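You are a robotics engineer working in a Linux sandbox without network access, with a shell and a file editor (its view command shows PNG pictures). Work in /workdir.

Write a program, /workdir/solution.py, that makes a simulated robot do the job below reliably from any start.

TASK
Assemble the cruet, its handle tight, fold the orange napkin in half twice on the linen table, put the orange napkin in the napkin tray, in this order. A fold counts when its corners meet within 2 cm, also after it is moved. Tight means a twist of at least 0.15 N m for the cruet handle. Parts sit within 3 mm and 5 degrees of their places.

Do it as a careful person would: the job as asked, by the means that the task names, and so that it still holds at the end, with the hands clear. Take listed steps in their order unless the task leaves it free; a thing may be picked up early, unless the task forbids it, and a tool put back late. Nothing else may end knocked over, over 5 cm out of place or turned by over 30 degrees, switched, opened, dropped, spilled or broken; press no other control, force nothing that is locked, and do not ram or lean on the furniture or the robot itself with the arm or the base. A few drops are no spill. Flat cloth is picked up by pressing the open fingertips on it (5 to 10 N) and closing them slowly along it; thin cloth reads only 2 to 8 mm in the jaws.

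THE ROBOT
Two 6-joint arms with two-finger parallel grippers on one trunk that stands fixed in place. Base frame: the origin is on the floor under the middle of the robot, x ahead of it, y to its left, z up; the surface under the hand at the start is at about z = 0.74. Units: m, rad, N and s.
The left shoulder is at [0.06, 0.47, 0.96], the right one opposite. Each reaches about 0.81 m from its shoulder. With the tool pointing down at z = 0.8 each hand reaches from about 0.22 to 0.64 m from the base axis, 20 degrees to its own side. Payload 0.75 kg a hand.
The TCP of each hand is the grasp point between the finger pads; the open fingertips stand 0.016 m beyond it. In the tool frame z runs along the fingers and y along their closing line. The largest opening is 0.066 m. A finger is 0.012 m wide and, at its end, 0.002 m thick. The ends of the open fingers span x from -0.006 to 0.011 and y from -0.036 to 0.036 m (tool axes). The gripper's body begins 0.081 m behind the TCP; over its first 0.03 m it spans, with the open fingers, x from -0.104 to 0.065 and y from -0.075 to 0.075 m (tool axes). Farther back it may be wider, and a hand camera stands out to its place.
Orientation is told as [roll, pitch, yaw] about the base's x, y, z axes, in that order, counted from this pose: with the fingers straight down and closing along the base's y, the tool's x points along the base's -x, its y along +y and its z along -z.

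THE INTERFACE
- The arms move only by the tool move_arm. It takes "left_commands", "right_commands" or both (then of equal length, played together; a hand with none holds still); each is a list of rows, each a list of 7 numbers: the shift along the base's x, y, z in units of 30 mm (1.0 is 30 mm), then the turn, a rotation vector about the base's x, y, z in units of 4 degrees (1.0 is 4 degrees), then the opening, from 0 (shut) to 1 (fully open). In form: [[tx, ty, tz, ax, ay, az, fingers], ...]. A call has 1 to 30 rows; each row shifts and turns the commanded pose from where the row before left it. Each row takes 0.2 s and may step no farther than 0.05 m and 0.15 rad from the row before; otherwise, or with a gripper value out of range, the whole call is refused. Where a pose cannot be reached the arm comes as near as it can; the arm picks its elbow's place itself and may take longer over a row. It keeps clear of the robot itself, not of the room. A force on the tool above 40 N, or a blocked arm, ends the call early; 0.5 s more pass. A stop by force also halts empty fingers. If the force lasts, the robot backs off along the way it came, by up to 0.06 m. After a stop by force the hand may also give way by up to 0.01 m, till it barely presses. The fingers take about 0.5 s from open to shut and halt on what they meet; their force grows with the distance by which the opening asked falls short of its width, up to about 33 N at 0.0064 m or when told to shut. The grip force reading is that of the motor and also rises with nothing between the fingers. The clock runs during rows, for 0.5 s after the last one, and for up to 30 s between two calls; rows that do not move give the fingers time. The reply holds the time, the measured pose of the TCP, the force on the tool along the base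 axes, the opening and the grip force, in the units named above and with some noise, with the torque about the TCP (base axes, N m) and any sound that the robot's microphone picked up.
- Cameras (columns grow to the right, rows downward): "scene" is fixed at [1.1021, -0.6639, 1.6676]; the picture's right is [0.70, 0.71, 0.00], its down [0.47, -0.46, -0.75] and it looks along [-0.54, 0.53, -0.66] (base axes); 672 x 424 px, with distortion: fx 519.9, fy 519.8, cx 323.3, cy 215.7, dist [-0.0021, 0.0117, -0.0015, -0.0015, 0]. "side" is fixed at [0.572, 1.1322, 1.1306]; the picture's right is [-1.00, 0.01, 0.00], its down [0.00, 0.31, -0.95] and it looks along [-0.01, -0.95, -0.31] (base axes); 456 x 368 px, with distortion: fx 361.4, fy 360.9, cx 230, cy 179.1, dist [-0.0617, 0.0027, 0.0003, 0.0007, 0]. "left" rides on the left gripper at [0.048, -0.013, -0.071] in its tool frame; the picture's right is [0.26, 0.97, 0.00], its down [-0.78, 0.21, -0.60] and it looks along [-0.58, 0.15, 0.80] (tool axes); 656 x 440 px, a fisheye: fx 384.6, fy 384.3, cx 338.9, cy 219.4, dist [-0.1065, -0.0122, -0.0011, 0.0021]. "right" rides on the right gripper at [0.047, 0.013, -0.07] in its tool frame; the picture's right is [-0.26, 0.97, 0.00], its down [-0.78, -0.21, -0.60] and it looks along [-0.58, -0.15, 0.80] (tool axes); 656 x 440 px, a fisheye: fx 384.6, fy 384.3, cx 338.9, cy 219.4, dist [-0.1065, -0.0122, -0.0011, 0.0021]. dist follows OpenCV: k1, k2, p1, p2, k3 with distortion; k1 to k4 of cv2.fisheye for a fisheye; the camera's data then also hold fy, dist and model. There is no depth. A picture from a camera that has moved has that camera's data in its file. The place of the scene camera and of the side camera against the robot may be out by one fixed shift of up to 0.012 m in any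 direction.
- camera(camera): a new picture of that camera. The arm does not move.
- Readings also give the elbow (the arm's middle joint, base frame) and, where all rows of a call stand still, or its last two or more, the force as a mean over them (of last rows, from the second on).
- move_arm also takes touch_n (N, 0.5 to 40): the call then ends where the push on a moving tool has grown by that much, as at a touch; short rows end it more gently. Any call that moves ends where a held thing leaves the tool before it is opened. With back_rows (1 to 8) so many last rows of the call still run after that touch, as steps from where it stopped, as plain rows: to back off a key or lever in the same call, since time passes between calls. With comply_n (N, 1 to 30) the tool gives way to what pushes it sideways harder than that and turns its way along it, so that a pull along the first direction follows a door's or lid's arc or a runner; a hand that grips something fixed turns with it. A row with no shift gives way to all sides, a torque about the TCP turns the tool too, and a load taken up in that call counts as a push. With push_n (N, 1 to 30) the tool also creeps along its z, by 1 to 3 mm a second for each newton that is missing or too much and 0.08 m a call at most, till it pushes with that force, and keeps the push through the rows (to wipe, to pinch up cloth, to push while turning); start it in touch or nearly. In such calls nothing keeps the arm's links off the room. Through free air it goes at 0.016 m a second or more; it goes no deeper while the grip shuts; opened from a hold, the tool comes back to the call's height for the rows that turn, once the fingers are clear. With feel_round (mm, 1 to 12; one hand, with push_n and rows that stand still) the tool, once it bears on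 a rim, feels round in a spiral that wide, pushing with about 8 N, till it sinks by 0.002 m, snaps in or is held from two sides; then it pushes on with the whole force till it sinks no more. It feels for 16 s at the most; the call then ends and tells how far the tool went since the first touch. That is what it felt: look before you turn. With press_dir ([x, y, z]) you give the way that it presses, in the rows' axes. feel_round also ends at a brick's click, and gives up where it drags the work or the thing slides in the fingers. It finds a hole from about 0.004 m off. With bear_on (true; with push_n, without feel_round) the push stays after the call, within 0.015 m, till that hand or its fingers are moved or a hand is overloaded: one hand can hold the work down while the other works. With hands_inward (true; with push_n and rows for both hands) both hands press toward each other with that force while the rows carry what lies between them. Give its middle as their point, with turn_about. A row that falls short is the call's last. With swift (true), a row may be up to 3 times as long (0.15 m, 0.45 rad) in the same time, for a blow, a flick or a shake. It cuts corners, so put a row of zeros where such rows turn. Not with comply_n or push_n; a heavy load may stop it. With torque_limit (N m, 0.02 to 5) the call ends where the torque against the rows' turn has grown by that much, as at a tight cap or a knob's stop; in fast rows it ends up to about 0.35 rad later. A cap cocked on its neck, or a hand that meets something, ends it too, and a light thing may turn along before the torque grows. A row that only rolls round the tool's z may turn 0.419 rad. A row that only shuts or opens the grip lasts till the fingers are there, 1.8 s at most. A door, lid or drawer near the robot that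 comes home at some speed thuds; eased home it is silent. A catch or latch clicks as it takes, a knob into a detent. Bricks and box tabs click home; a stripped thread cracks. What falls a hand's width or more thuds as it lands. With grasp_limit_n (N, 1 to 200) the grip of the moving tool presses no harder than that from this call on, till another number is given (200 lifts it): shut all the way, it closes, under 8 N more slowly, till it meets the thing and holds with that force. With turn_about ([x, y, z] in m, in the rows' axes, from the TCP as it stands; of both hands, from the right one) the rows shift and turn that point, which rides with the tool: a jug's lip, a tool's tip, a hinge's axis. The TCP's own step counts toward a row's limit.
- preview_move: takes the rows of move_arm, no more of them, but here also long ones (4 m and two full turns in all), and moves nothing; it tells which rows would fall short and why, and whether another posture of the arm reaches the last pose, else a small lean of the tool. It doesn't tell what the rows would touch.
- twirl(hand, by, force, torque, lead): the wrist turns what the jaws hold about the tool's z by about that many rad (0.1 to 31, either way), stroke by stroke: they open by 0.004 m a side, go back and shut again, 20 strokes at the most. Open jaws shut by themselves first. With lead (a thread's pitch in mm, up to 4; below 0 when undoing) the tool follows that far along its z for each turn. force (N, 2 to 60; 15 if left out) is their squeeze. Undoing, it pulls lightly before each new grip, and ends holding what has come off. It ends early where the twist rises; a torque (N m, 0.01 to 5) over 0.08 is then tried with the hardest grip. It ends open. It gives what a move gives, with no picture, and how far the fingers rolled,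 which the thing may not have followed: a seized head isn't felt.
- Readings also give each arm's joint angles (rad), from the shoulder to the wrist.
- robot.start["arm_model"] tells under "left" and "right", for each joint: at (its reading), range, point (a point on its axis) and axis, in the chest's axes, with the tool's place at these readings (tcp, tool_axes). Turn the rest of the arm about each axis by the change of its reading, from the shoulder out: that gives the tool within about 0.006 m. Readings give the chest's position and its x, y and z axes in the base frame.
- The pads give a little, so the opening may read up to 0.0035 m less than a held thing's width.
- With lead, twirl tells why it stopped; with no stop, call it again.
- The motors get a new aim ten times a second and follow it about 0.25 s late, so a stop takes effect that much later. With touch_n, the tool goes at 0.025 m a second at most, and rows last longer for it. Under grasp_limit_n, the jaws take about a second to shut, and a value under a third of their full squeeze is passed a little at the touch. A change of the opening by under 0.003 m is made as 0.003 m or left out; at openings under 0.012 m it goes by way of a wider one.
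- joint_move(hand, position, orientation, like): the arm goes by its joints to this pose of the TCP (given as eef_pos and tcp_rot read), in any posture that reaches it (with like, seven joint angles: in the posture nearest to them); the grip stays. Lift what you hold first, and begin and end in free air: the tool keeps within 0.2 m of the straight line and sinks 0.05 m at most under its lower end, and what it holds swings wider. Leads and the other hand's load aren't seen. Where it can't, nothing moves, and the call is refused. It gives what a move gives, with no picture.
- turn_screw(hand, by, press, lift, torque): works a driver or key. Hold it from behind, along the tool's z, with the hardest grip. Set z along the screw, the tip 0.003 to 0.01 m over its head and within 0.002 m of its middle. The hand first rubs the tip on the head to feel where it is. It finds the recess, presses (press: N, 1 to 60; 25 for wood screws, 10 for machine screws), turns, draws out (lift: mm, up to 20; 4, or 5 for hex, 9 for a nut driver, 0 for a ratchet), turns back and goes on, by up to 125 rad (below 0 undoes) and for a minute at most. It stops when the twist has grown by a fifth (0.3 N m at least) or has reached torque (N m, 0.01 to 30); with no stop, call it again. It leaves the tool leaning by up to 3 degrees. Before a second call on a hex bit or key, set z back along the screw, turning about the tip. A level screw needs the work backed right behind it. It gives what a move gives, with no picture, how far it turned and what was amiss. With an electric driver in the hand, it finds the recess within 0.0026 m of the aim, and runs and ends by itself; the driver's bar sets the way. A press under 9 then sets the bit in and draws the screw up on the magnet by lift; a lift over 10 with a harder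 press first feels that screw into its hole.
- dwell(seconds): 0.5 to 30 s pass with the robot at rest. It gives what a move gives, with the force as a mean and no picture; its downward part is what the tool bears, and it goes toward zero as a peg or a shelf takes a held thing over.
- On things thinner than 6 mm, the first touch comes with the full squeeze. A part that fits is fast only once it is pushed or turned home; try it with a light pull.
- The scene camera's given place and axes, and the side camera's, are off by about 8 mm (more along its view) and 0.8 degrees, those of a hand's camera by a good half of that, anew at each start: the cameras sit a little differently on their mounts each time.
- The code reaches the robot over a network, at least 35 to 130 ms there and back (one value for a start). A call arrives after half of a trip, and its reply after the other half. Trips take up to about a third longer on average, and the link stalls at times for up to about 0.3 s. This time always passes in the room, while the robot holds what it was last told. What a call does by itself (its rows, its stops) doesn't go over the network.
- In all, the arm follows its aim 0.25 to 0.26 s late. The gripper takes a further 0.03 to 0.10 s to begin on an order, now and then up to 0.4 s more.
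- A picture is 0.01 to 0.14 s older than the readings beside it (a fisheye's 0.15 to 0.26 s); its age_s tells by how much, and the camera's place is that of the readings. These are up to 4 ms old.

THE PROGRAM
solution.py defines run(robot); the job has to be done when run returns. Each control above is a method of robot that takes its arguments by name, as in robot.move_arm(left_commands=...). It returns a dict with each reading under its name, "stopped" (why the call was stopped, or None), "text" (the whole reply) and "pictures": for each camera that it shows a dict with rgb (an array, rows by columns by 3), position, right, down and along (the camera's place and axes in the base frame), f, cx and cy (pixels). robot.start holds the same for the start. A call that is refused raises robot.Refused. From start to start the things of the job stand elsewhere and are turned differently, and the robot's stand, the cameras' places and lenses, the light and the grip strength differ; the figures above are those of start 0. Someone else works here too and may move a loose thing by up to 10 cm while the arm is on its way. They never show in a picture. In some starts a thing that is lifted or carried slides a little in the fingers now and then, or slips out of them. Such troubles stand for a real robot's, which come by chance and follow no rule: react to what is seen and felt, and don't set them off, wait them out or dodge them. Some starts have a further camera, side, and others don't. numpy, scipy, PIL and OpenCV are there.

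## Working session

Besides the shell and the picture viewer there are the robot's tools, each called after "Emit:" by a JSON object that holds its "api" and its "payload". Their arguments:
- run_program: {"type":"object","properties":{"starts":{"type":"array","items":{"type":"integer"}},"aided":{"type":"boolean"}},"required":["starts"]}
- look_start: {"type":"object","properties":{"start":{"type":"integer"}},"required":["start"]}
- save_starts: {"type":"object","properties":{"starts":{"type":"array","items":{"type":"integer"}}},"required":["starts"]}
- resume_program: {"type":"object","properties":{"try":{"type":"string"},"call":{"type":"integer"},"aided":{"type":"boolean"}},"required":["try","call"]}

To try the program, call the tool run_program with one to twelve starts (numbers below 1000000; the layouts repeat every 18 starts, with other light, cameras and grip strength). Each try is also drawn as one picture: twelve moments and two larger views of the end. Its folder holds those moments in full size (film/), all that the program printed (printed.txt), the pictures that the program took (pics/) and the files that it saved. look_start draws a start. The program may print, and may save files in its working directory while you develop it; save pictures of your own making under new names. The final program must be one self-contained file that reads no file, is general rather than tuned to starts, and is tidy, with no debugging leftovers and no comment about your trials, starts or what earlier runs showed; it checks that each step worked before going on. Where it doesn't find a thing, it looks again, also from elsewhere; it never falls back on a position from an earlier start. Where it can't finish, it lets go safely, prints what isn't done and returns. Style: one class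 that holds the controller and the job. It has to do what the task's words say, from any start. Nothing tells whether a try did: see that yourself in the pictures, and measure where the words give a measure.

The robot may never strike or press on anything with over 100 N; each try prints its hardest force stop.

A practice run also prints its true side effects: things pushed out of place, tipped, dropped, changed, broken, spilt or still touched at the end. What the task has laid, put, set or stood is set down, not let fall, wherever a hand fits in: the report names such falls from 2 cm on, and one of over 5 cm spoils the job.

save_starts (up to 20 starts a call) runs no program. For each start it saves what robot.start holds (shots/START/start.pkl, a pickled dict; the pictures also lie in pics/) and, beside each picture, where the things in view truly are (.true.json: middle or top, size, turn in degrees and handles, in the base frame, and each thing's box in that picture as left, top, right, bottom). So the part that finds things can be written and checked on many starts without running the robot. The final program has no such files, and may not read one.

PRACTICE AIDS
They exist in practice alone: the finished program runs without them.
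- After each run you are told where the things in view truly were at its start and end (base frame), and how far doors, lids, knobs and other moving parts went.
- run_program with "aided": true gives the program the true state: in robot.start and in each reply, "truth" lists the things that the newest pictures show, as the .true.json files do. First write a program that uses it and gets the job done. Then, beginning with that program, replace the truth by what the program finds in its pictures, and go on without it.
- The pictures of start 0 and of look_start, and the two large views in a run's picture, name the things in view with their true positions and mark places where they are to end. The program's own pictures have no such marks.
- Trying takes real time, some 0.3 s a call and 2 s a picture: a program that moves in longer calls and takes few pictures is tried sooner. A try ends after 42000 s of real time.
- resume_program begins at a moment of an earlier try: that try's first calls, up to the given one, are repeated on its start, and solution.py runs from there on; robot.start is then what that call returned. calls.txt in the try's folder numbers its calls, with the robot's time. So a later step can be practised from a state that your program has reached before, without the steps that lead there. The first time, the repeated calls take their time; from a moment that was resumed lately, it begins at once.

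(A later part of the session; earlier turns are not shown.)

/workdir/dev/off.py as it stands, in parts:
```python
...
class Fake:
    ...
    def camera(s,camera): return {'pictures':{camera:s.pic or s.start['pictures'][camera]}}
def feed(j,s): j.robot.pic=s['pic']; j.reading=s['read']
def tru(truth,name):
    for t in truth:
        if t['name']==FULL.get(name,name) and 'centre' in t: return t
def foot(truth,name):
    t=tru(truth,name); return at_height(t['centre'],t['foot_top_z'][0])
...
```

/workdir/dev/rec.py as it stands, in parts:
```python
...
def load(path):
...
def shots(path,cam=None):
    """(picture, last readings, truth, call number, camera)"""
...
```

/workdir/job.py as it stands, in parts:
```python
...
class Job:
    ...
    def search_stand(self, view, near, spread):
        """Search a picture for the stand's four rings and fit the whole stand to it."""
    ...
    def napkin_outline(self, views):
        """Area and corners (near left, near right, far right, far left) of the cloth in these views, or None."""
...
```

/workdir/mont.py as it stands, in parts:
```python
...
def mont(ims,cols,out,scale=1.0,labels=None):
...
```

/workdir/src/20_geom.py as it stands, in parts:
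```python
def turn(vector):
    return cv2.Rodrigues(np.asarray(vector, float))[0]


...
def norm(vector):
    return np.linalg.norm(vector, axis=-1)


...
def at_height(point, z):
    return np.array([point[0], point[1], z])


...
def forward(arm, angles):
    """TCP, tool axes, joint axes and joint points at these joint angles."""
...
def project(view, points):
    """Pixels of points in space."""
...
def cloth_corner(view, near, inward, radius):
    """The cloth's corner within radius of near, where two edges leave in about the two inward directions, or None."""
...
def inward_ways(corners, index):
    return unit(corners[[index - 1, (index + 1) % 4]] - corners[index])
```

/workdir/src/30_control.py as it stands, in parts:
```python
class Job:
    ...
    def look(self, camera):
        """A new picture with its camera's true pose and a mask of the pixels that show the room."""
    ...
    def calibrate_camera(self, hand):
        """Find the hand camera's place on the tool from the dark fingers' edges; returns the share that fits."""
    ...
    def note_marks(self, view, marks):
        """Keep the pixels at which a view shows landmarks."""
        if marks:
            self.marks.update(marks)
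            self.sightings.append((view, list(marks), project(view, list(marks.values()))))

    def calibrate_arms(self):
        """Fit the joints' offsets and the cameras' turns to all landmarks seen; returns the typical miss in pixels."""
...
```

Emit:
{"api": "run_program", "payload": {"starts": [0,8,13,3], "aided": true}}

```text
start 0: the program ran to its end; ended at 29 s after 30 calls; force stops 0; side effects: none; picture: runs/007_start0/film.png
truly, at the start (base frame, m): salt pot middle [0.355, -0.272, 0.775], turned -90.0 degrees; pepper pot middle [0.355, -0.342, 0.775], turned -90.0 degrees; oregano pot middle [0.433, -0.45, 0.775], turned -90.0 degrees; mustard pot middle [0.352, -0.418, 0.775], turned -90.0 degrees; cruet column middle [0.5, -0.45, 0.771], turned -90.0 degrees; cruet handle middle [0.55, -0.42, 0.764], turned -90.0 degrees; orange napkin middle [0.452, 0.001, 0.741], its own corners [[0.273, 0.178, 0.741], [0.278, -0.178, 0.741], [0.629, -0.172, 0.741], [0.625, 0.174, 0.741]], 98% lying open; linen table top [0.545, -0.02, 0.74], turned -90.0 degrees; napkin tray top [0.445, 0.32, 0.745], turned -90.0 degrees; cruet tray middle [0.445, -0.36, 0.746], turned -90.0 degrees; cruet stand middle [0.489, -0.324, 0.783], turned -90.0 degrees; napkin tray middle [0.445, 0.32, 0.755], turned -90.0 degrees
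truly, at the end (base frame, m): salt pot middle [0.355, -0.272, 0.775], turned -90.0 degrees; pepper pot middle [0.355, -0.342, 0.775], turned -90.0 degrees; oregano pot middle [0.433, -0.45, 0.775], turned -90.0 degrees; mustard pot middle [0.352, -0.418, 0.775], turned -90.0 degrees; cruet column middle [0.5, -0.45, 0.771], turned -90.0 degrees; cruet handle middle [0.55, -0.42, 0.764], turned -90.0 degrees; orange napkin middle [0.452, 0.001, 0.741], its own corners [[0.273, 0.178, 0.741], [0.278, -0.178, 0.741], [0.629, -0.172, 0.741], [0.625, 0.174, 0.741]], 98% lying open; linen table top [0.545, -0.02, 0.74], turned -90.0 degrees; napkin tray top [0.445, 0.32, 0.745], turned -90.0 degrees; napkin tray middle [0.445, 0.32, 0.755], turned -90.0 degrees; cruet tray middle [0.445, -0.36, 0.746], turned -90.0 degrees; cruet stand middle [0.489, -0.324, 0.783], turned -90.0 degrees

start 8: the program ran to its end; ended at 29 s after 30 calls; force stops 0; side effects: none; picture: runs/007_start8/film.png
truly, at the start (base frame, m): salt pot middle [0.355, -0.272, 0.775], turned -90.0 degrees; pepper pot middle [0.355, -0.342, 0.775], turned -90.0 degrees; oregano pot middle [0.433, -0.45, 0.775], turned -90.0 degrees; mustard pot middle [0.352, -0.418, 0.775], turned -90.0 degrees; cruet column middle [0.5, -0.45, 0.771], turned -90.0 degrees; cruet handle middle [0.55, -0.42, 0.764], turned -90.0 degrees; orange napkin middle [0.472, -0.046, 0.741], its own corners [[0.296, 0.134, 0.741], [0.296, -0.222, 0.741], [0.647, -0.221, 0.741], [0.647, 0.125, 0.741]], 97% lying open; linen table top [0.545, -0.02, 0.74], turned -90.0 degrees; napkin tray top [0.445, 0.32, 0.745], turned -90.0 degrees; cruet tray middle [0.445, -0.36, 0.746], turned -90.0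 degrees; cruet stand middle [0.489, -0.324, 0.783], turned -90.0 degrees; napkin tray middle [0.445, 0.32, 0.755], turned -90.0 degrees
truly, at the end (base frame, m): salt pot middle [0.355, -0.272, 0.775], turned -90.0 degrees; pepper pot middle [0.355, -0.342, 0.775], turned -90.0 degrees; oregano pot middle [0.433, -0.45, 0.775], turned -90.0 degrees; mustard pot middle [0.352, -0.418, 0.775], turned -90.0 degrees; cruet column middle [0.5, -0.45, 0.771], turned -90.0 degrees; cruet handle middle [0.55, -0.42, 0.764], turned -90.0 degrees; orange napkin middle [0.472, -0.046, 0.741], its own corners [[0.296, 0.134, 0.741], [0.296, -0.222, 0.741], [0.647, -0.221, 0.741], [0.647, 0.125, 0.741]], 97% lying open; linen table top [0.545, -0.02, 0.74], turned -90.0 degrees; napkin tray top [0.445, 0.32, 0.745], turned -90.0 degrees; napkin tray middle [0.445, 0.32, 0.755], turned -90.0 degrees; cruet tray middle [0.445, -0.36, 0.746], turned -90.0 degrees; cruet stand middle [0.489, -0.324, 0.783], turned -90.0 degrees

start 13: the program ran to its end; ended at 29 s after 30 calls; force stops 0; side effects: none; picture: runs/007_start13/film.png
truly, at the start (base frame, m): salt pot middle [0.355, -0.272, 0.775], turned -90.0 degrees; pepper pot middle [0.355, -0.342, 0.775], turned -90.0 degrees; oregano pot middle [0.433, -0.45, 0.775], turned -90.0 degrees; mustard pot middle [0.352, -0.418, 0.775], turned -90.0 degrees; cruet column middle [0.5, -0.45, 0.771], turned -90.0 degrees; cruet handle middle [0.55, -0.42, 0.764], turned -90.0 degrees; orange napkin middle [0.399, -0.019, 0.741], its own corners [[0.197, 0.131, 0.741], [0.252, -0.22, 0.741], [0.599, -0.165, 0.741], [0.546, 0.177, 0.741]], 98% lying open; linen table top [0.545, -0.02, 0.74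], turned -90.0 degrees; napkin tray top [0.445, 0.32, 0.745], turned -90.0 degrees; cruet tray middle [0.445, -0.36, 0.746], turned -90.0 degrees; cruet stand middle [0.489, -0.324, 0.783], turned -90.0 degrees; napkin tray middle [0.445, 0.32, 0.755], turned -90.0 degrees
truly, at the end (base frame, m): salt pot middle [0.355, -0.272, 0.775], turned -90.0 degrees; pepper pot middle [0.355, -0.342, 0.775], turned -90.0 degrees; oregano pot middle [0.433, -0.45, 0.775], turned -90.0 degrees; mustard pot middle [0.352, -0.418, 0.775], turned -90.0 degrees; cruet column middle [0.5, -0.45, 0.771], turned -90.0 degrees; cruet handle middle [0.55, -0.42, 0.764], turned -90.0 degrees; orange napkin middle [0.399, -0.019, 0.741], its own corners [[0.197, 0.131, 0.741], [0.252, -0.22, 0.741], [0.599, -0.165, 0.741], [0.546, 0.177, 0.741]], 98% lying open; linen table top [0.545, -0.02, 0.74], turned -90.0 degrees; napkin tray top [0.445, 0.32, 0.745], turned -90.0 degrees; napkin tray middle [0.445, 0.32, 0.755], turned -90.0 degrees; cruet tray middle [0.445, -0.36, 0.746], turned -90.0 degrees; cruet stand middle [0.489, -0.324, 0.783], turned -90.0 degrees

start 3: the program ran to its end; ended at 28 s after 30 calls; force stops 0; side effects: none; picture: runs/007_start3/film.png
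truly, at the start (base frame, m): salt pot middle [0.355, -0.272, 0.775], turned -90.0 degrees; pepper pot middle [0.355, -0.342, 0.775], turned -90.0 degrees; oregano pot middle [0.433, -0.45, 0.775], turned -90.0 degrees; mustard pot middle [0.352, -0.418, 0.775], turned -90.0 degrees; cruet column middle [0.5, -0.45, 0.771], turned -90.0 degrees; cruet handle middle [0.55, -0.42, 0.764], turned -90.0 degrees; orange napkin middle [0.42, -0.032, 0.741], its own corners [[0.253, 0.156, 0.741], [0.235, -0.199, 0.741], [0.586, -0.215, 0.741], [0.603, 0.131, 0.741]], 98% lying open; linen table top [0.545, -0.02, 0.74], turned -90.0 degrees; napkin tray top [0.445, 0.32, 0.745], turned -90.0 degrees; cruet tray middle [0.445, -0.36, 0.746], turned -90.0 degrees; cruet stand middle [0.489, -0.324, 0.783], turned -90.0 degrees; napkin tray middle [0.445, 0.32, 0.755], turned -90.0 degrees
truly, at the end (base frame, m): salt pot middle [0.355, -0.272, 0.775], turned -90.0 degrees; pepper pot middle [0.355, -0.342, 0.775], turned -90.0 degrees; oregano pot middle [0.433, -0.45, 0.775], turned -90.0 degrees; mustard pot middle [0.352, -0.418, 0.775], turned -90.0 degrees; cruet column middle [0.5, -0.45, 0.771], turned -90.0 degrees; cruet handle middle [0.55, -0.42, 0.764], turned -90.0 degrees; orange napkin middle [0.42, -0.032, 0.741], its own corners [[0.253, 0.156, 0.741], [0.235, -0.199, 0.741], [0.586, -0.215, 0.741], [0.603, 0.131, 0.741]], 98% lying open; linen table top [0.545, -0.02, 0.74], turned -90.0 degrees; napkin tray top [0.445, 0.32, 0.745], turned -90.0 degrees; napkin tray middle [0.445, 0.32, 0.755], turned -90.0 degrees; cruet tray middle [0.445, -0.36, 0.746], turned -90.0 degrees; cruet stand middle [0.489, -0.324, 0.783], turned -90.0 degrees
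```

```bash
cd /workdir && cat > tmp/t2.py <<'EOF'
import sys; sys.path[:0]=['/workdir/dev']
from off import *
import glob
ims=[]
for d in sorted(glob.glob('/workdir/runs/007_*')):
    L=load(d); S=[s for s in shots(d) if s['n']>0]; j=Job(Fake(L[0][2])); truth=L[0][2]['truth']
    TC=np.array(tru(truth,'orange napkin')['own_corners'])
    for s in S[1:3]: feed(j,s); print(s['cam'],round(j.calibrate_camera(s['cam']),2),end=' ')
    feed(j,S[0]); C=j.napkin_outline([j.look('scene')]).corners
    sight=[]
    for s in S[1:]:
        feed(j,s); v=j.look(s['cam']); marks={}
        for i in range(4):
            c=cloth_corner(v,C[i],inward_ways(C,i),.07)
            if c is not None: marks[i]=c
        if s['cam']=='right' and s['n']<16:
            f=j.search_stand(v,foot(truth,'stand'),[.02,.02,.01,.06,.06,.2])
            if f.support>.6: marks.update({n:f.place+f.axes@at_height(PARTS[n].seat,RING_Z) for n in POTS}); 
        j.note_marks(v,marks)
        for n in POTS:
            if n in j.marks: j.marks[n]=at_height(j.marks[n],TRAY_Z+RING_Z)
        if d.endswith('start8'):
            im=v.rgb[...,::-1].astype(np.uint8).copy()
            for m in marks.values(): cv2.circle(im,tuple(project(v,m).round().astype(int)),6,(255,255,0),2)
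            ims.append(cv2.resize(im,(656,440)))
    t=time.time(); r=j.calibrate_arms(); print(d,'miss',round(r,2),'time',round(time.time()-t,1))
    for h in HANDS: print(h,np.degrees(j.arms[h].offsets),np.degrees(j.arms[h].skew))
    print('corner err',np.array([j.marks[i]-TC[i] for i in range(4)])[:,:2].ravel()*1000,'stand',(np.mean([j.marks[n] for n in POTS],0)-foot(truth,'stand'))*1000)
    print([(v.camera[0],[round(float(x),1) for x in norm(project(v,[j.marks[n] for n in seen])-px)]) for v,seen,px in j.sightings])
mont(ims,5,'/workdir/tmp/m.png',.5,[str(i) for i in range(len(ims))])
EOF
python3 tmp/t2.py
```

```text
left 1.0 right 0.92 /workdir/runs/007_start0 miss 0.17 time 1.4
left [ 0.8 -0.2  0.5 -2.4  0.9  1.2] [-0.1  0.1 -0.0]
right [ 0.7 -0.1  0.0 -1.9  1.0 -0.9] [ 0.0  0.1 -0.0]
corner err [-5.4  2.4 -4.8 -0.4 -2.9 -0.9 -3.0  3.0] stand [-3.6 -0.6 24.0]
[('l', [0.9]), ('r', [0.2, 0.0, 0.2, 0.1]), ('l', [0.7, 1.2, 0.3]), ('r', [0.2, 0.2, 0.3, 0.3]), ('l', [1.0]), ('r', [1.3, 0.1, 0.2, 0.3, 0.1]), ('l', [0.6, 2.1]), ('r', [0.4, 0.1, 0.1, 0.3]), ('l', [0.5]), ('r', [0.1, 1.5]), ('l', [0.9, 0.1, 1.1]), ('r', [0.4, 0.3, 0.4]), ('l', [1.2]), ('r', [1.0]), ('r', [0.5, 0.3, 0.6]), ('r', [0.6, 0.5]), ('s', [0.3, 0.3, 0.1, 0.2])]
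left 0.64 right 0.95 /workdir/runs/007_start13 miss 0.18 time 2.0
left [-0.8 -0.2 -0.1  1.4  0.6 -1.4] [ 0.2 -0.3  0.0]
right [ 0.5 -0.2  0.3 -1.2 -1.0  2.2] [ 0.6 -0.5  0.0]
corner err [-0.6 -0.1  1.4 -1.8  2.1 -1.4  1.6  1.5] stand [ 1.9 -0.6 24.0]
[('l', [0.4]), ('r', [0.4, 0.2, 0.2, 0.2]), ('l', [0.4, 0.3, 0.1, 0.6]), ('r', [0.2, 0.3, 0.5, 0.2]), ('l', [40.4]), ('r', [0.9, 0.2, 0.1, 0.1, 0.1]), ('l', [0.8, 0.3, 0.2]), ('r', [0.2, 0.1, 0.2, 0.4, 0.1]), ('l', [0.3]), ('r', [0.3, 0.1, 0.5]), ('l', [0.4, 0.8]), ('r', [0.3, 1.1]), ('l', [0.3]), ('r', [0.5]), ('r', [0.7, 0.3]), ('l', [0.5]), ('r', [0.6, 0.4, 0.3]), ('s', [1.3, 0.8, 0.2, 0.7])]
left 0.98 right 0.85 /workdir/runs/007_start3 miss 0.28 time 1.6
left [-2.0 -0.6  0.5  2.3  2.4 -0.2] [-0.0 -0.4  0.0]
right [ 1.7  0.2 -0.2 -2.1 -2.4 -1.8] [ 0.0 -0.4 -0.0]
corner err [-3.5  4.9  4.0  1.2  3.5  8.9  0.7 10.5] stand [  5.7   7.4  24.0]
[('l', [0.5]), ('r', [0.8, 0.7, 0.7, 0.7]), ('l', [0.5, 0.4, 0.9]), ('r', [0.2, 0.2, 0.2, 0.3]), ('l', [0.4, 0.7]), ('r', [1.0, 2.0, 0.2, 0.0, 0.1, 0.2]), ('l', [0.5, 0.8]), ('r', [0.7, 0.6, 0.6, 0.7]), ('l', [0.1]), ('r', [0.3]), ('l', [0.3, 0.6, 0.2]), ('r', [2.1, 1.3, 0.6, 0.9]), ('l', [0.5, 0.3]), ('r', [0.7]), ('r', [1.1, 0.9, 1.4, 1.5]), ('r', [0.8, 0.3]), ('s', [0.1, 0.4, 0.5, 0.1])]
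left 0.99 right 0.88 /workdir/runs/007_start8 miss 0.27 time 1.3
left [-0.2 -0.2  0.3  0.4 -1.9 -1.6] [ 0.2 -0.5  0.0]
right [ 1.7  0.2 -0.4 -4.4 -2.1  4.1] [-0.4 -0.3  0.1]
corner err [ 6.1 -2.6  8.4 -2.9  8.7 -1.1  6.9 -0.3] stand [ 9.0 -1.5 24.0]
[('l', [0.9, 0.9]), ('r', [0.2, 0.5, 0.7, 0.4]), ('l', [0.5, 0.3, 0.4]), ('r', [0.4, 0.2, 0.2, 0.4]), ('l', [0.6, 0.3, 0.9]), ('r', [0.3, 1.0, 0.5, 0.3, 0.4, 0.6]), ('l', [0.4, 0.6]), ('r', [0.7, 0.2, 0.3, 0.5, 0.4]), ('l', [0.8]), ('r', [0.3]), ('l', [0.9, 0.2]), ('r', [0.9, 0.9]), ('l', [0.5, 0.1, 1.1]), ('r', [0.6]), ('r', [0.7, 1.1, 0.4]), ('r', [0.3]), ('s', [0.3, 0.1, 0.2, 0.1])]
```

View /workdir/tmp/m.png

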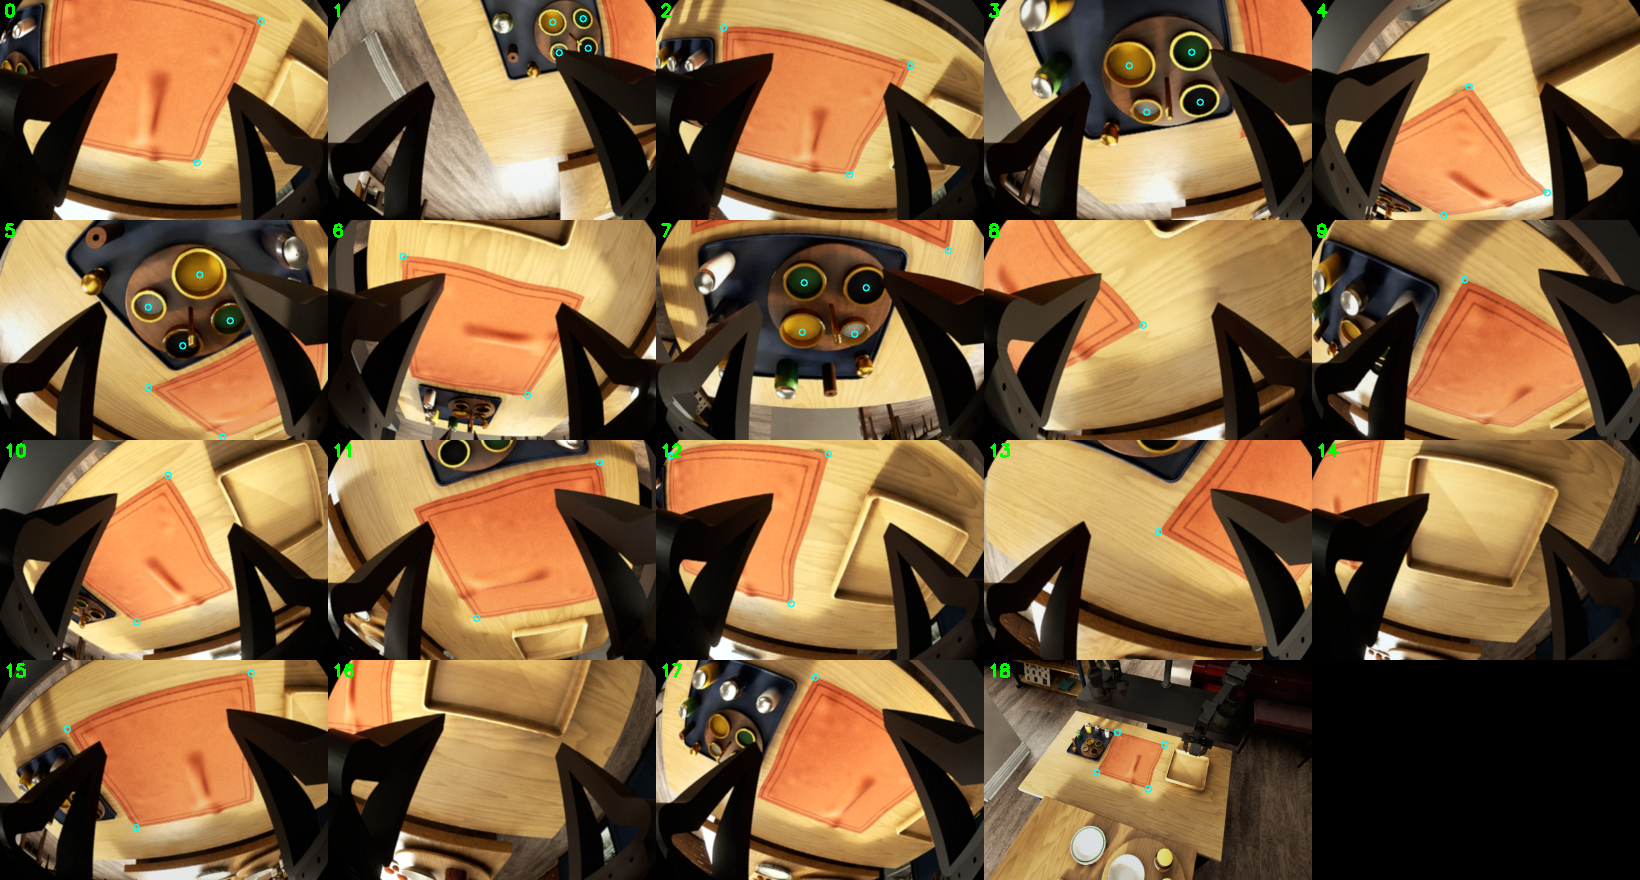

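```bash
cd /workdir && cat > tmp/t3.py <<'EOF'
import sys; sys.path[:0]=['/workdir/dev']
from off import *
import glob,os,copy
def gather(d):
    L=load(d); S=[s for s in shots(d) if s['n']>0]; j=Job(Fake(L[0][2])); truth=L[0][2]['truth']
    for s in S[1:3]: feed(j,s); j.calibrate_camera(s['cam'])
    feed(j,S[0]); C=j.napkin_outline([j.look('scene')]).corners
    for it in range(2):
      j.sightings=[]
      for s in S[1:]:
        feed(j,s); v=j.look(s['cam']); marks={}
        for i in range(4):
            c=cloth_corner(v,C[i] if it==0 else j.marks[i],inward_ways(C,i),.07 if it==0 else .01)
            if c is not None: marks[i]=c
        if s['cam']=='right' and s['n']<16:
            f=j.search_stand(v,foot(truth,'stand'),[.02,.02,.01,.06,.06,.2])
            if f.support>.6: marks.update({n:f.place+f.axes@at_height(PARTS[n].seat,RING_Z) for n in POTS}); 
        j.note_marks(v,marks); del v.rgb,v.image,v.free
        for n in POTS:
            if n in j.marks: j.marks[n]=at_height(j.marks[n],TRAY_Z+RING_Z)
      j.calibrate_arms()
    return j.arms,j.sightings,j.marks,truth
if not os.path.exists('/workdir/tmp/t3.pkl'): pickle.dump([gather(d) for d in sorted(glob.glob('/workdir/runs/007_*'))],open('/workdir/tmp/t3.pkl','wb'))
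for arms,sight,marks,truth in pickle.load(open('/workdir/tmp/t3.pkl','rb')):
    TM={i:np.array(c) for i,c in enumerate(tru(truth,'orange napkin')['own_corners'])}; TM.update({n:foot(truth,'stand')+at_height(PARTS[n].seat,RING_Z) for n in POTS}); names=list(TM)
    print('---',[arms[h].points[0]*1000 for h in HANDS],[arms[h].points[1]*1000 for h in HANDS])
    for label,sb,sm,sj,anch in(('base',1e-6,1e-6,.3,50),('anch',1e-6,1e-6,.3,.7),('anch j',1e-6,1e-6,2,.7),('anch+shift',.01,1e-6,1,.7),('anch+mount',1e-6,.003,1,.7),('free+shift',.006,1e-6,1,50)):
        sp=np.r_[np.radians([1.2,sj,sj,3,3,3,.4,.4,.4]),[sb]*3,[sm]*3]
        def res(x,raw=False):
            E=dict(zip(HANDS,x[:30].reshape(2,15)*sp)); M={n:TM[n]+np.r_[d,0]/1000 for n,d in zip(names,x[30:].reshape(-1,2))}; out=[]
            for v,seen,px in sight:
                if v.camera=='scene': continue
                e=E[v.camera]; a=arms[v.camera]; tcp,tool=forward(a,v.angles+e[:6])[:2]; sk=tool@turn(e[6:9])
                v.place=tcp+e[9:12]+TIP*tool[:,2]+sk@(a.mount[0]+e[12:]-TIP*UP); v.axes=sk@a.mount[1]
                out.append((project(v,[M[n] for n in seen])-px).ravel())
            m=np.concatenate(out)
            return m if raw else np.r_[2.5*np.sign(m)*1.5*np.sqrt(np.log1p((m/1.5)**2)),x[:30],x[30:]/anch]
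        f=least_squares(res,np.zeros(46)); E=f.x[:30].reshape(2,15)*sp
        print(f'{label:11s} cost {f.cost:5.0f}',*[f"{np.degrees(e[:6])} {e[9:12]*1000 if sb>1e-5 else e[12:]*1000}" for e in E],f.x[30:].reshape(-1,2).mean(0))
EOF
python3 tmp/t3.py
```

```text
--- [array([  60.2,  470.1,  912.1]), array([  60.2, -469.9,  912.0])] [array([  60.2,  470.1,  960.1]), array([  60.2, -469.9,  960.1])]
base        cost    50 [ 0.7 -0.3  0.5 -2.4  0.9  1.1] [-0.0  0.0  0.0] [ 0.7 -0.1  0.2 -1.9  0.8 -0.9] [-0.0 -0.0 -0.0] [-3.9 -0.0]
anch        cost   125 [ 0.5 -0.1  0.2 -2.4  0.9  1.0] [-0.0  0.0  0.0] [ 0.5  0.2 -0.3 -1.9  1.0 -0.9] [-0.0  0.0  0.0] [-1.4 -0.2]
anch j      cost   124 [ 0.5 -0.1  0.3 -2.4  0.9  1.0] [-0.0  0.0  0.0] [ 0.5  0.2 -0.4 -1.9  1.1 -1.0] [-0.0  0.0  0.0] [-1.4 -0.1]
anch+shift  cost    45 [ 0.6 -0.4  0.3 -2.4  1.3  1.1] [ 4.9 -3.4 -3.6] [ 0.6  0.3  0.2 -1.8  0.8 -1.0] [ 4.8  1.9  2.6] [-0.0  0.0]
anch+mount  cost    67 [ 0.9 -0.5  0.5 -2.6  0.8  1.1] [-4.1  2.2  3.9] [ 0.5  0.3 -0.5 -1.8  1.1 -0.8] [-1.9  0.4  2.4] [-0.8 -0.3]
free+shift  cost    40 [ 0.6 -0.5  0.5 -2.4  1.1  1.0] [ 0.2 -2.1 -2.5] [ 0.6  0.1  0.3 -1.8  0.7 -1.0] [ 0.3  2.0  2.1] [-4.0  0.5]
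--- [array([  60.1,  470.0,  912.0]), array([  60.1, -470.0,  911.9])] [array([  60.1,  470.0,  960.0]), array([  60.1, -470.0,  960.0])]
base        cost    28 [-0.7 -0.2 -0.2  1.4  0.7 -1.3] [ 0.0 -0.0 -0.0] [ 0.5 -0.2  0.3 -1.2 -1.0  2.2] [ 0.0  0.0  0.0] [ 1.5 -0.4]
anch        cost    43 [-0.6 -0.1 -0.2  1.4  0.7 -1.3] [ 0.0 -0.0 -0.0] [ 0.6 -0.1  0.3 -1.1 -1.0  2.3] [ 0.0  0.0 -0.0] [ 0.5 -0.1]
anch j      cost    42 [-0.7 -0.1 -0.2  1.4  0.7 -1.3] [ 0.0 -0.0 -0.0] [ 0.6 -0.2  0.4 -1.1 -1.0  2.3] [ 0.0  0.0 -0.0] [ 0.5 -0.1]
anch+shift  cost    21 [-0.7  0.0 -0.1  1.4  0.7 -1.3] [ 0.6 -1.8  1.2] [ 0.3 -0.1  0.3 -1.2 -1.0  2.2] [-1.9  2.8  0.3] [ 0.0 -0.0]
anch+mount  cost    40 [-0.7 -0.0 -0.1  1.4  0.6 -1.3] [ 0.1 -0.0 -1.4] [ 0.6 -0.1  0.4 -1.1 -1.1  2.3] [ 0.1  0.3 -0.4] [ 0.5 -0.0]
free+shift  cost    18 [-0.7  0.0 -0.2  1.4  0.7 -1.3] [ 1.3 -2.2  1.1] [ 0.2 -0.2  0.4 -1.1 -1.0  2.2] [-1.4  2.3  0.2] [ 0.6 -0.8]
--- [array([  60.2,  469.8,  912.1]), array([  60.2, -470.2,  912.0])] [array([  60.2,  469.8,  960.1]), array([  60.2, -470.2,  960.1])]
base        cost    58 [-2.1 -0.4  0.2  2.3  2.5 -0.2] [ 0.0 -0.0 -0.0] [ 1.6  0.1 -0.1 -2.1 -2.6 -1.9] [-0.0 -0.0 -0.0] [ 4.8  6.1]
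anch        cost   209 [-1.8 -0.0 -0.4  2.4  2.6 -0.6] [-0.0  0.0 -0.0] [ 1.1 -0.1  0.7 -2.0 -2.5 -1.8] [-0.0 -0.0 -0.0] [ 0.7  0.5]
anch j      cost   205 [-1.8  0.0 -0.5  2.4  2.7 -0.6] [-0.0  0.0 -0.0] [ 1.2 -0.3  0.8 -2.0 -2.6 -1.7] [-0.0 -0.0 -0.0] [ 0.7  0.4]
anch+shift  cost    61 [-1.0 -0.4 -0.1  2.4  2.9 -0.2] [ 7.6  0.1 -3.0] [ 0.6  0.3 -0.1 -2.1 -2.7 -1.9] [-9.5  0.9  1.9] [ 0.0 -0.0]
anch+mount  cost   165 [-1.5 -0.6  0.5  2.3  1.9 -0.5] [-4.3  1.8 -0.6] [ 1.2  0.4  0.8 -2.1 -2.9 -1.7] [-0.7 -0.6 -4.9] [ 0.8  0.2]
free+shift  cost    51 [-1.4 -1.5  0.9  2.3  2.4 -0.2] [ 4.1  1.7 -3.0] [ 1.2  0.2 -0.1 -2.1 -2.7 -1.8] [-4.4 -2.0  1.2] [ 2.8  2.3]
--- [array([  59.9,  470.1,  911.8]), array([  59.9, -469.9,  911.9])] [array([  59.9,  470.1,  959.9]), array([  59.9, -469.9,  959.9])]
base        cost    59 [-0.3 -0.2  0.2  0.4 -1.9 -1.7] [-0.0 -0.0 -0.0] [ 1.6  0.3 -0.6 -4.4 -2.2  4.0] [ 0.0  0.0  0.0] [ 9.5 -1.5]
anch        cost   270 [ 0.3 -0.5  0.6  0.4 -1.8 -1.3] [ 0.0 -0.0 -0.0] [ 2.2  0.0  0.2 -4.4 -2.0  4.5] [ 0.0  0.0  0.0] [ 2.0 -0.5]
anch j      cost   265 [ 0.3 -0.7  0.8  0.3 -1.9 -1.3] [ 0.0 -0.0 -0.0] [ 2.2 -0.0  0.2 -4.4 -2.1  4.5] [ 0.0  0.0  0.0] [ 2.0 -0.5]
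anch+shift  cost    39 [-0.2  0.1  0.5  0.5 -2.2 -1.8] [-6.1  0.8  4.1] [ 1.3  0.1 -0.8 -4.4 -1.7  4.0] [-10.8   4.5  -3.1] [ 0.0 -0.0]
anch+mount  cost   230 [ 0.0  0.0  0.1  0.6 -1.6 -1.5] [ 2.6 -3.2 -2.8] [ 2.2 -0.3  0.1 -4.3 -1.8  4.6] [ 0.1  1.0  2.8] [ 1.9 -0.3]
free+shift  cost    37 [-0.2  0.1  0.5  0.5 -2.2 -1.8] [ 1.8 -1.9  3.8] [ 1.3  0.1 -0.8 -4.4 -1.7  4.0] [-2.7  2.2 -3.0] [ 8.0 -2.4]
```

```bash
cd /workdir && cat > tmp/t4.py <<'EOF'
import sys; sys.path[:0]=['/workdir/dev']
from off import *
for arms,sight,marks,truth in pickle.load(open('/workdir/tmp/t3.pkl','rb')):
    TM={i:np.array(c) for i,c in enumerate(tru(truth,'orange napkin')['own_corners'])}; TM.update({n:foot(truth,'stand')+at_height(PARTS[n].seat,RING_Z) for n in POTS}); names=list(TM)
    print('---')
    for label,sb,sr,sk_,sl in(('shift',.01,1e-6,1e-6,1e-6),('shift+tilt',.01,.01,1e-6,1e-6),('scale',1e-6,1e-6,1,1e-6),('shift+gain',.01,1e-6,1e-6,.02)):
        sp=np.r_[np.radians([1.2,1,1,3,3,3,.4,.4,.4]),[sb]*3,sr,sr,sk_,[sl]*6]; n=len(sp)
        def pose(a,q,e):
            t0=forward(a,q)[0]; tcp,tool=forward(a,q+e[:6]+e[15:]*(q-a.rest))[:2]; R=turn([e[12],e[13],0]); c=np.array([.4,0,.9])
            return R@(tcp+e[9:12]+e[14]*(tcp-t0)-c)+c,R@tool,t0
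        def res(x,raw=False):
            E=dict(zip(HANDS,x[:2*n].reshape(2,n)*sp)); M={k:TM[k]+np.r_[d,0]/1000 for k,d in zip(names,x[2*n:].reshape(-1,2))}; out=[]
            for v,seen,px in sight:
                if v.camera=='scene': continue
                e=E[v.camera]; a=arms[v.camera]; tcp,tool,_=pose(a,v.angles,e); sk=tool@turn(e[6:9])
                v.place=tcp+TIP*tool[:,2]+sk@(a.mount[0]-TIP*UP); v.axes=sk@a.mount[1]
                out.append((project(v,[M[k] for k in seen])-px).ravel())
            m=np.concatenate(out)
            return m if raw else np.r_[2.5*np.sign(m)*1.5*np.sqrt(np.log1p((m/1.5)**2)),x[:2*n],x[2*n:]/.7]
        f=least_squares(res,np.zeros(2*n+16)); E=f.x[:2*n].reshape(2,n)*sp
        print(f'{label:11s} cost {f.cost:5.0f}',*[f"{np.degrees(e[:6])} {e[9:12]*1000} {np.degrees(e[12:14]) if sr>1e-5 else e[14:15] if sl<1e-5 else e[15:]*100}" for e in E])
        if label=='shift':
            for h,e in zip(HANDS,E):
                D=np.array([(lambda p:p[0]-p[2])(pose(arms[h],v.angles,e)) for v,_,_ in sight if v.camera==h])*1000; print('    tcp err first',D[0],'mean',D.mean(0),'sd',D.std(0))
EOF
python3 tmp/t4.py
```

```text
---
shift       cost    45 [ 0.6 -0.4  0.3 -2.4  1.3  1.1] [ 4.9 -3.4 -3.6] [-0.0] [ 0.6  0.3  0.2 -1.8  0.8 -1.0] [ 4.8  1.9  2.6] [-0.0]
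    tcp err first [ 3.8  2.4 -1.4] mean [ 3.5  2.7 -2.1] sd [ 1.4  1.0  0.5]
    tcp err first [ 3.1 -2.5  0.4] mean [ 2.8 -1.7 -0.1] sd [ 1.4  0.8  0.4]
shift+tilt  cost    32 [ 0.9 -0.9  0.1 -2.5  1.7  1.3] [  6.6  -2.4 -10.6] [ 0.2  0.6] [ 0.4  0.2 -0.0 -1.8  1.0 -1.0] [ 3.2  3.2 -0.6] [-0.2 -0.3]
scale       cost   105 [ 0.3 -0.2  0.7 -2.4  0.8  0.9] [ 0.0 -0.0 -0.0] [-0.5] [ 0.5  0.3 -0.5 -2.0  1.2 -0.9] [ 0.0  0.0  0.0] [-0.6]
shift+gain  cost    33 [ 0.7  0.1  0.0 -2.3  1.6  1.3] [ 6.8 -5.8 -1.8] [ 0.6  1.3  1.0  0.1  1.6  0.6] [ 0.6  0.5  0.4 -1.8  0.4 -0.9] [ 5.3  2.1  3.1] [ 0.0 -1.0 -0.7 -0.7 -0.5  0.1]
---
shift       cost    21 [-0.7  0.0 -0.1  1.4  0.7 -1.3] [ 0.6 -1.8  1.2] [-0.0] [ 0.3 -0.1  0.3 -1.2 -1.0  2.2] [-1.9  2.8  0.3] [ 0.0]
    tcp err first [ 0.7  0.9  1.8] mean [-0.3 -0.1  1.8] sd [ 0.8  0.6  0.0]
    tcp err first [ 1.0  1.4 -0.9] mean [ 0.5  2.4 -0.5] sd [ 0.4  0.8  0.2]
shift+tilt  cost    19 [-0.6  0.4 -0.3  1.4  0.9 -1.3] [ 1.7 -1.1  4.0] [-0.5 -0.1] [ 0.3 -0.2  0.4 -1.2 -1.0  2.2] [-1.7  2.6 -0.0] [-0.0  0.0]
scale       cost    40 [-0.6 -0.1 -0.2  1.4  0.8 -1.3] [-0.0 -0.0  0.0] [-0.0] [ 0.7 -0.1  0.3 -1.2 -1.1  2.4] [-0.0  0.0 -0.0] [-0.4]
shift+gain  cost    18 [-0.7  0.1 -0.7  1.4  0.9 -1.4] [-0.5  0.7 -0.8] [-0.6 -0.6 -0.4  0.1 -0.9 -0.2] [ 0.2  0.0  0.0 -1.1 -0.8  2.2] [-2.7  2.9  0.7] [-0.0  0.2  0.3 -0.2  0.1  0.1]
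---
shift       cost    61 [-1.0 -0.4 -0.1  2.4  2.9 -0.2] [ 7.6  0.1 -3.0] [ 0.0] [ 0.6  0.3 -0.1 -2.1 -2.7 -1.9] [-9.5  0.9  1.9] [ 0.0]
    tcp err first [ 2.6  8.9  2.4] mean [ 2.3  7.7  1.4] sd [ 1.9  1.4  0.8]
    tcp err first [ 1.2  0.1  0.4] mean [-0.8  4.7  0.4] sd [ 1.7  3.0  0.3]
shift+tilt  cost    32 [-0.8 -0.1 -0.1  2.3  2.7 -0.1] [ 9.3  1.8  0.4] [-0.4  0.4] [ 0.6  1.2 -0.7 -2.0 -2.3 -2.0] [-10.3   2.0   1.9] [-0.4 -0.6]
scale       cost   141 [-3.2 -0.8  0.3  2.5  3.2 -2.0] [ 0.0 -0.0  0.0] [-0.6] [ 3.0  1.3 -0.9 -2.4 -2.9  0.2] [-0.0 -0.0 -0.0] [-0.8]
shift+gain  cost    43 [-1.1 -0.5 -0.6  2.3  3.1 -0.3] [ 7.0 -1.1 -4.4] [-1.0  1.0 -0.1  0.1 -2.0 -0.0] [ 0.7  0.4 -0.5 -2.1 -2.3 -1.9] [-8.8  1.1 -1.9] [-0.3 -1.4 -1.0 -0.4 -2.1  0.1]
---
shift       cost    39 [-0.2  0.1  0.5  0.5 -2.2 -1.8] [-6.1  0.8  4.1] [-0.0] [ 1.3  0.1 -0.8 -4.4 -1.7  4.0] [-10.8   4.5  -3.1] [ 0.0]
    tcp err first [-2.8 -4.7  0.6] mean [-2.8 -3.5  1.1] sd [ 1.1  1.0  0.3]
    tcp err first [-0.8 -1.9  0.5] mean [-0.1  5.8  0.4] sd [ 1.3  3.7  0.3]
shift+tilt  cost    33 [-0.1  0.1  0.6  0.4 -2.3 -1.8] [-5.9  1.6  5.0] [-0.1 -0.0] [ 1.4 -0.0 -0.6 -4.4 -1.8  4.1] [-9.8  3.3 -1.9] [ 0.2  0.3]
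scale       cost   232 [ 2.1 -0.6  0.2  0.3 -1.7  0.3] [-0.0 -0.0  0.0] [-0.9] [ 3.0  0.7 -0.9 -4.7 -2.0  5.3] [-0.0  0.0 -0.0] [-0.5]
shift+gain  cost    33 [-0.2  0.1  0.7  0.5 -2.8 -2.0] [-8.3  4.0  4.9] [-0.8 -1.7 -1.1 -0.7 -1.4 -0.3] [ 1.3  0.3 -0.9 -4.4 -1.7  4.0] [-11.1   4.3  -2.1] [-0.0  0.3  0.3  0.0  0.4  0.0]
```

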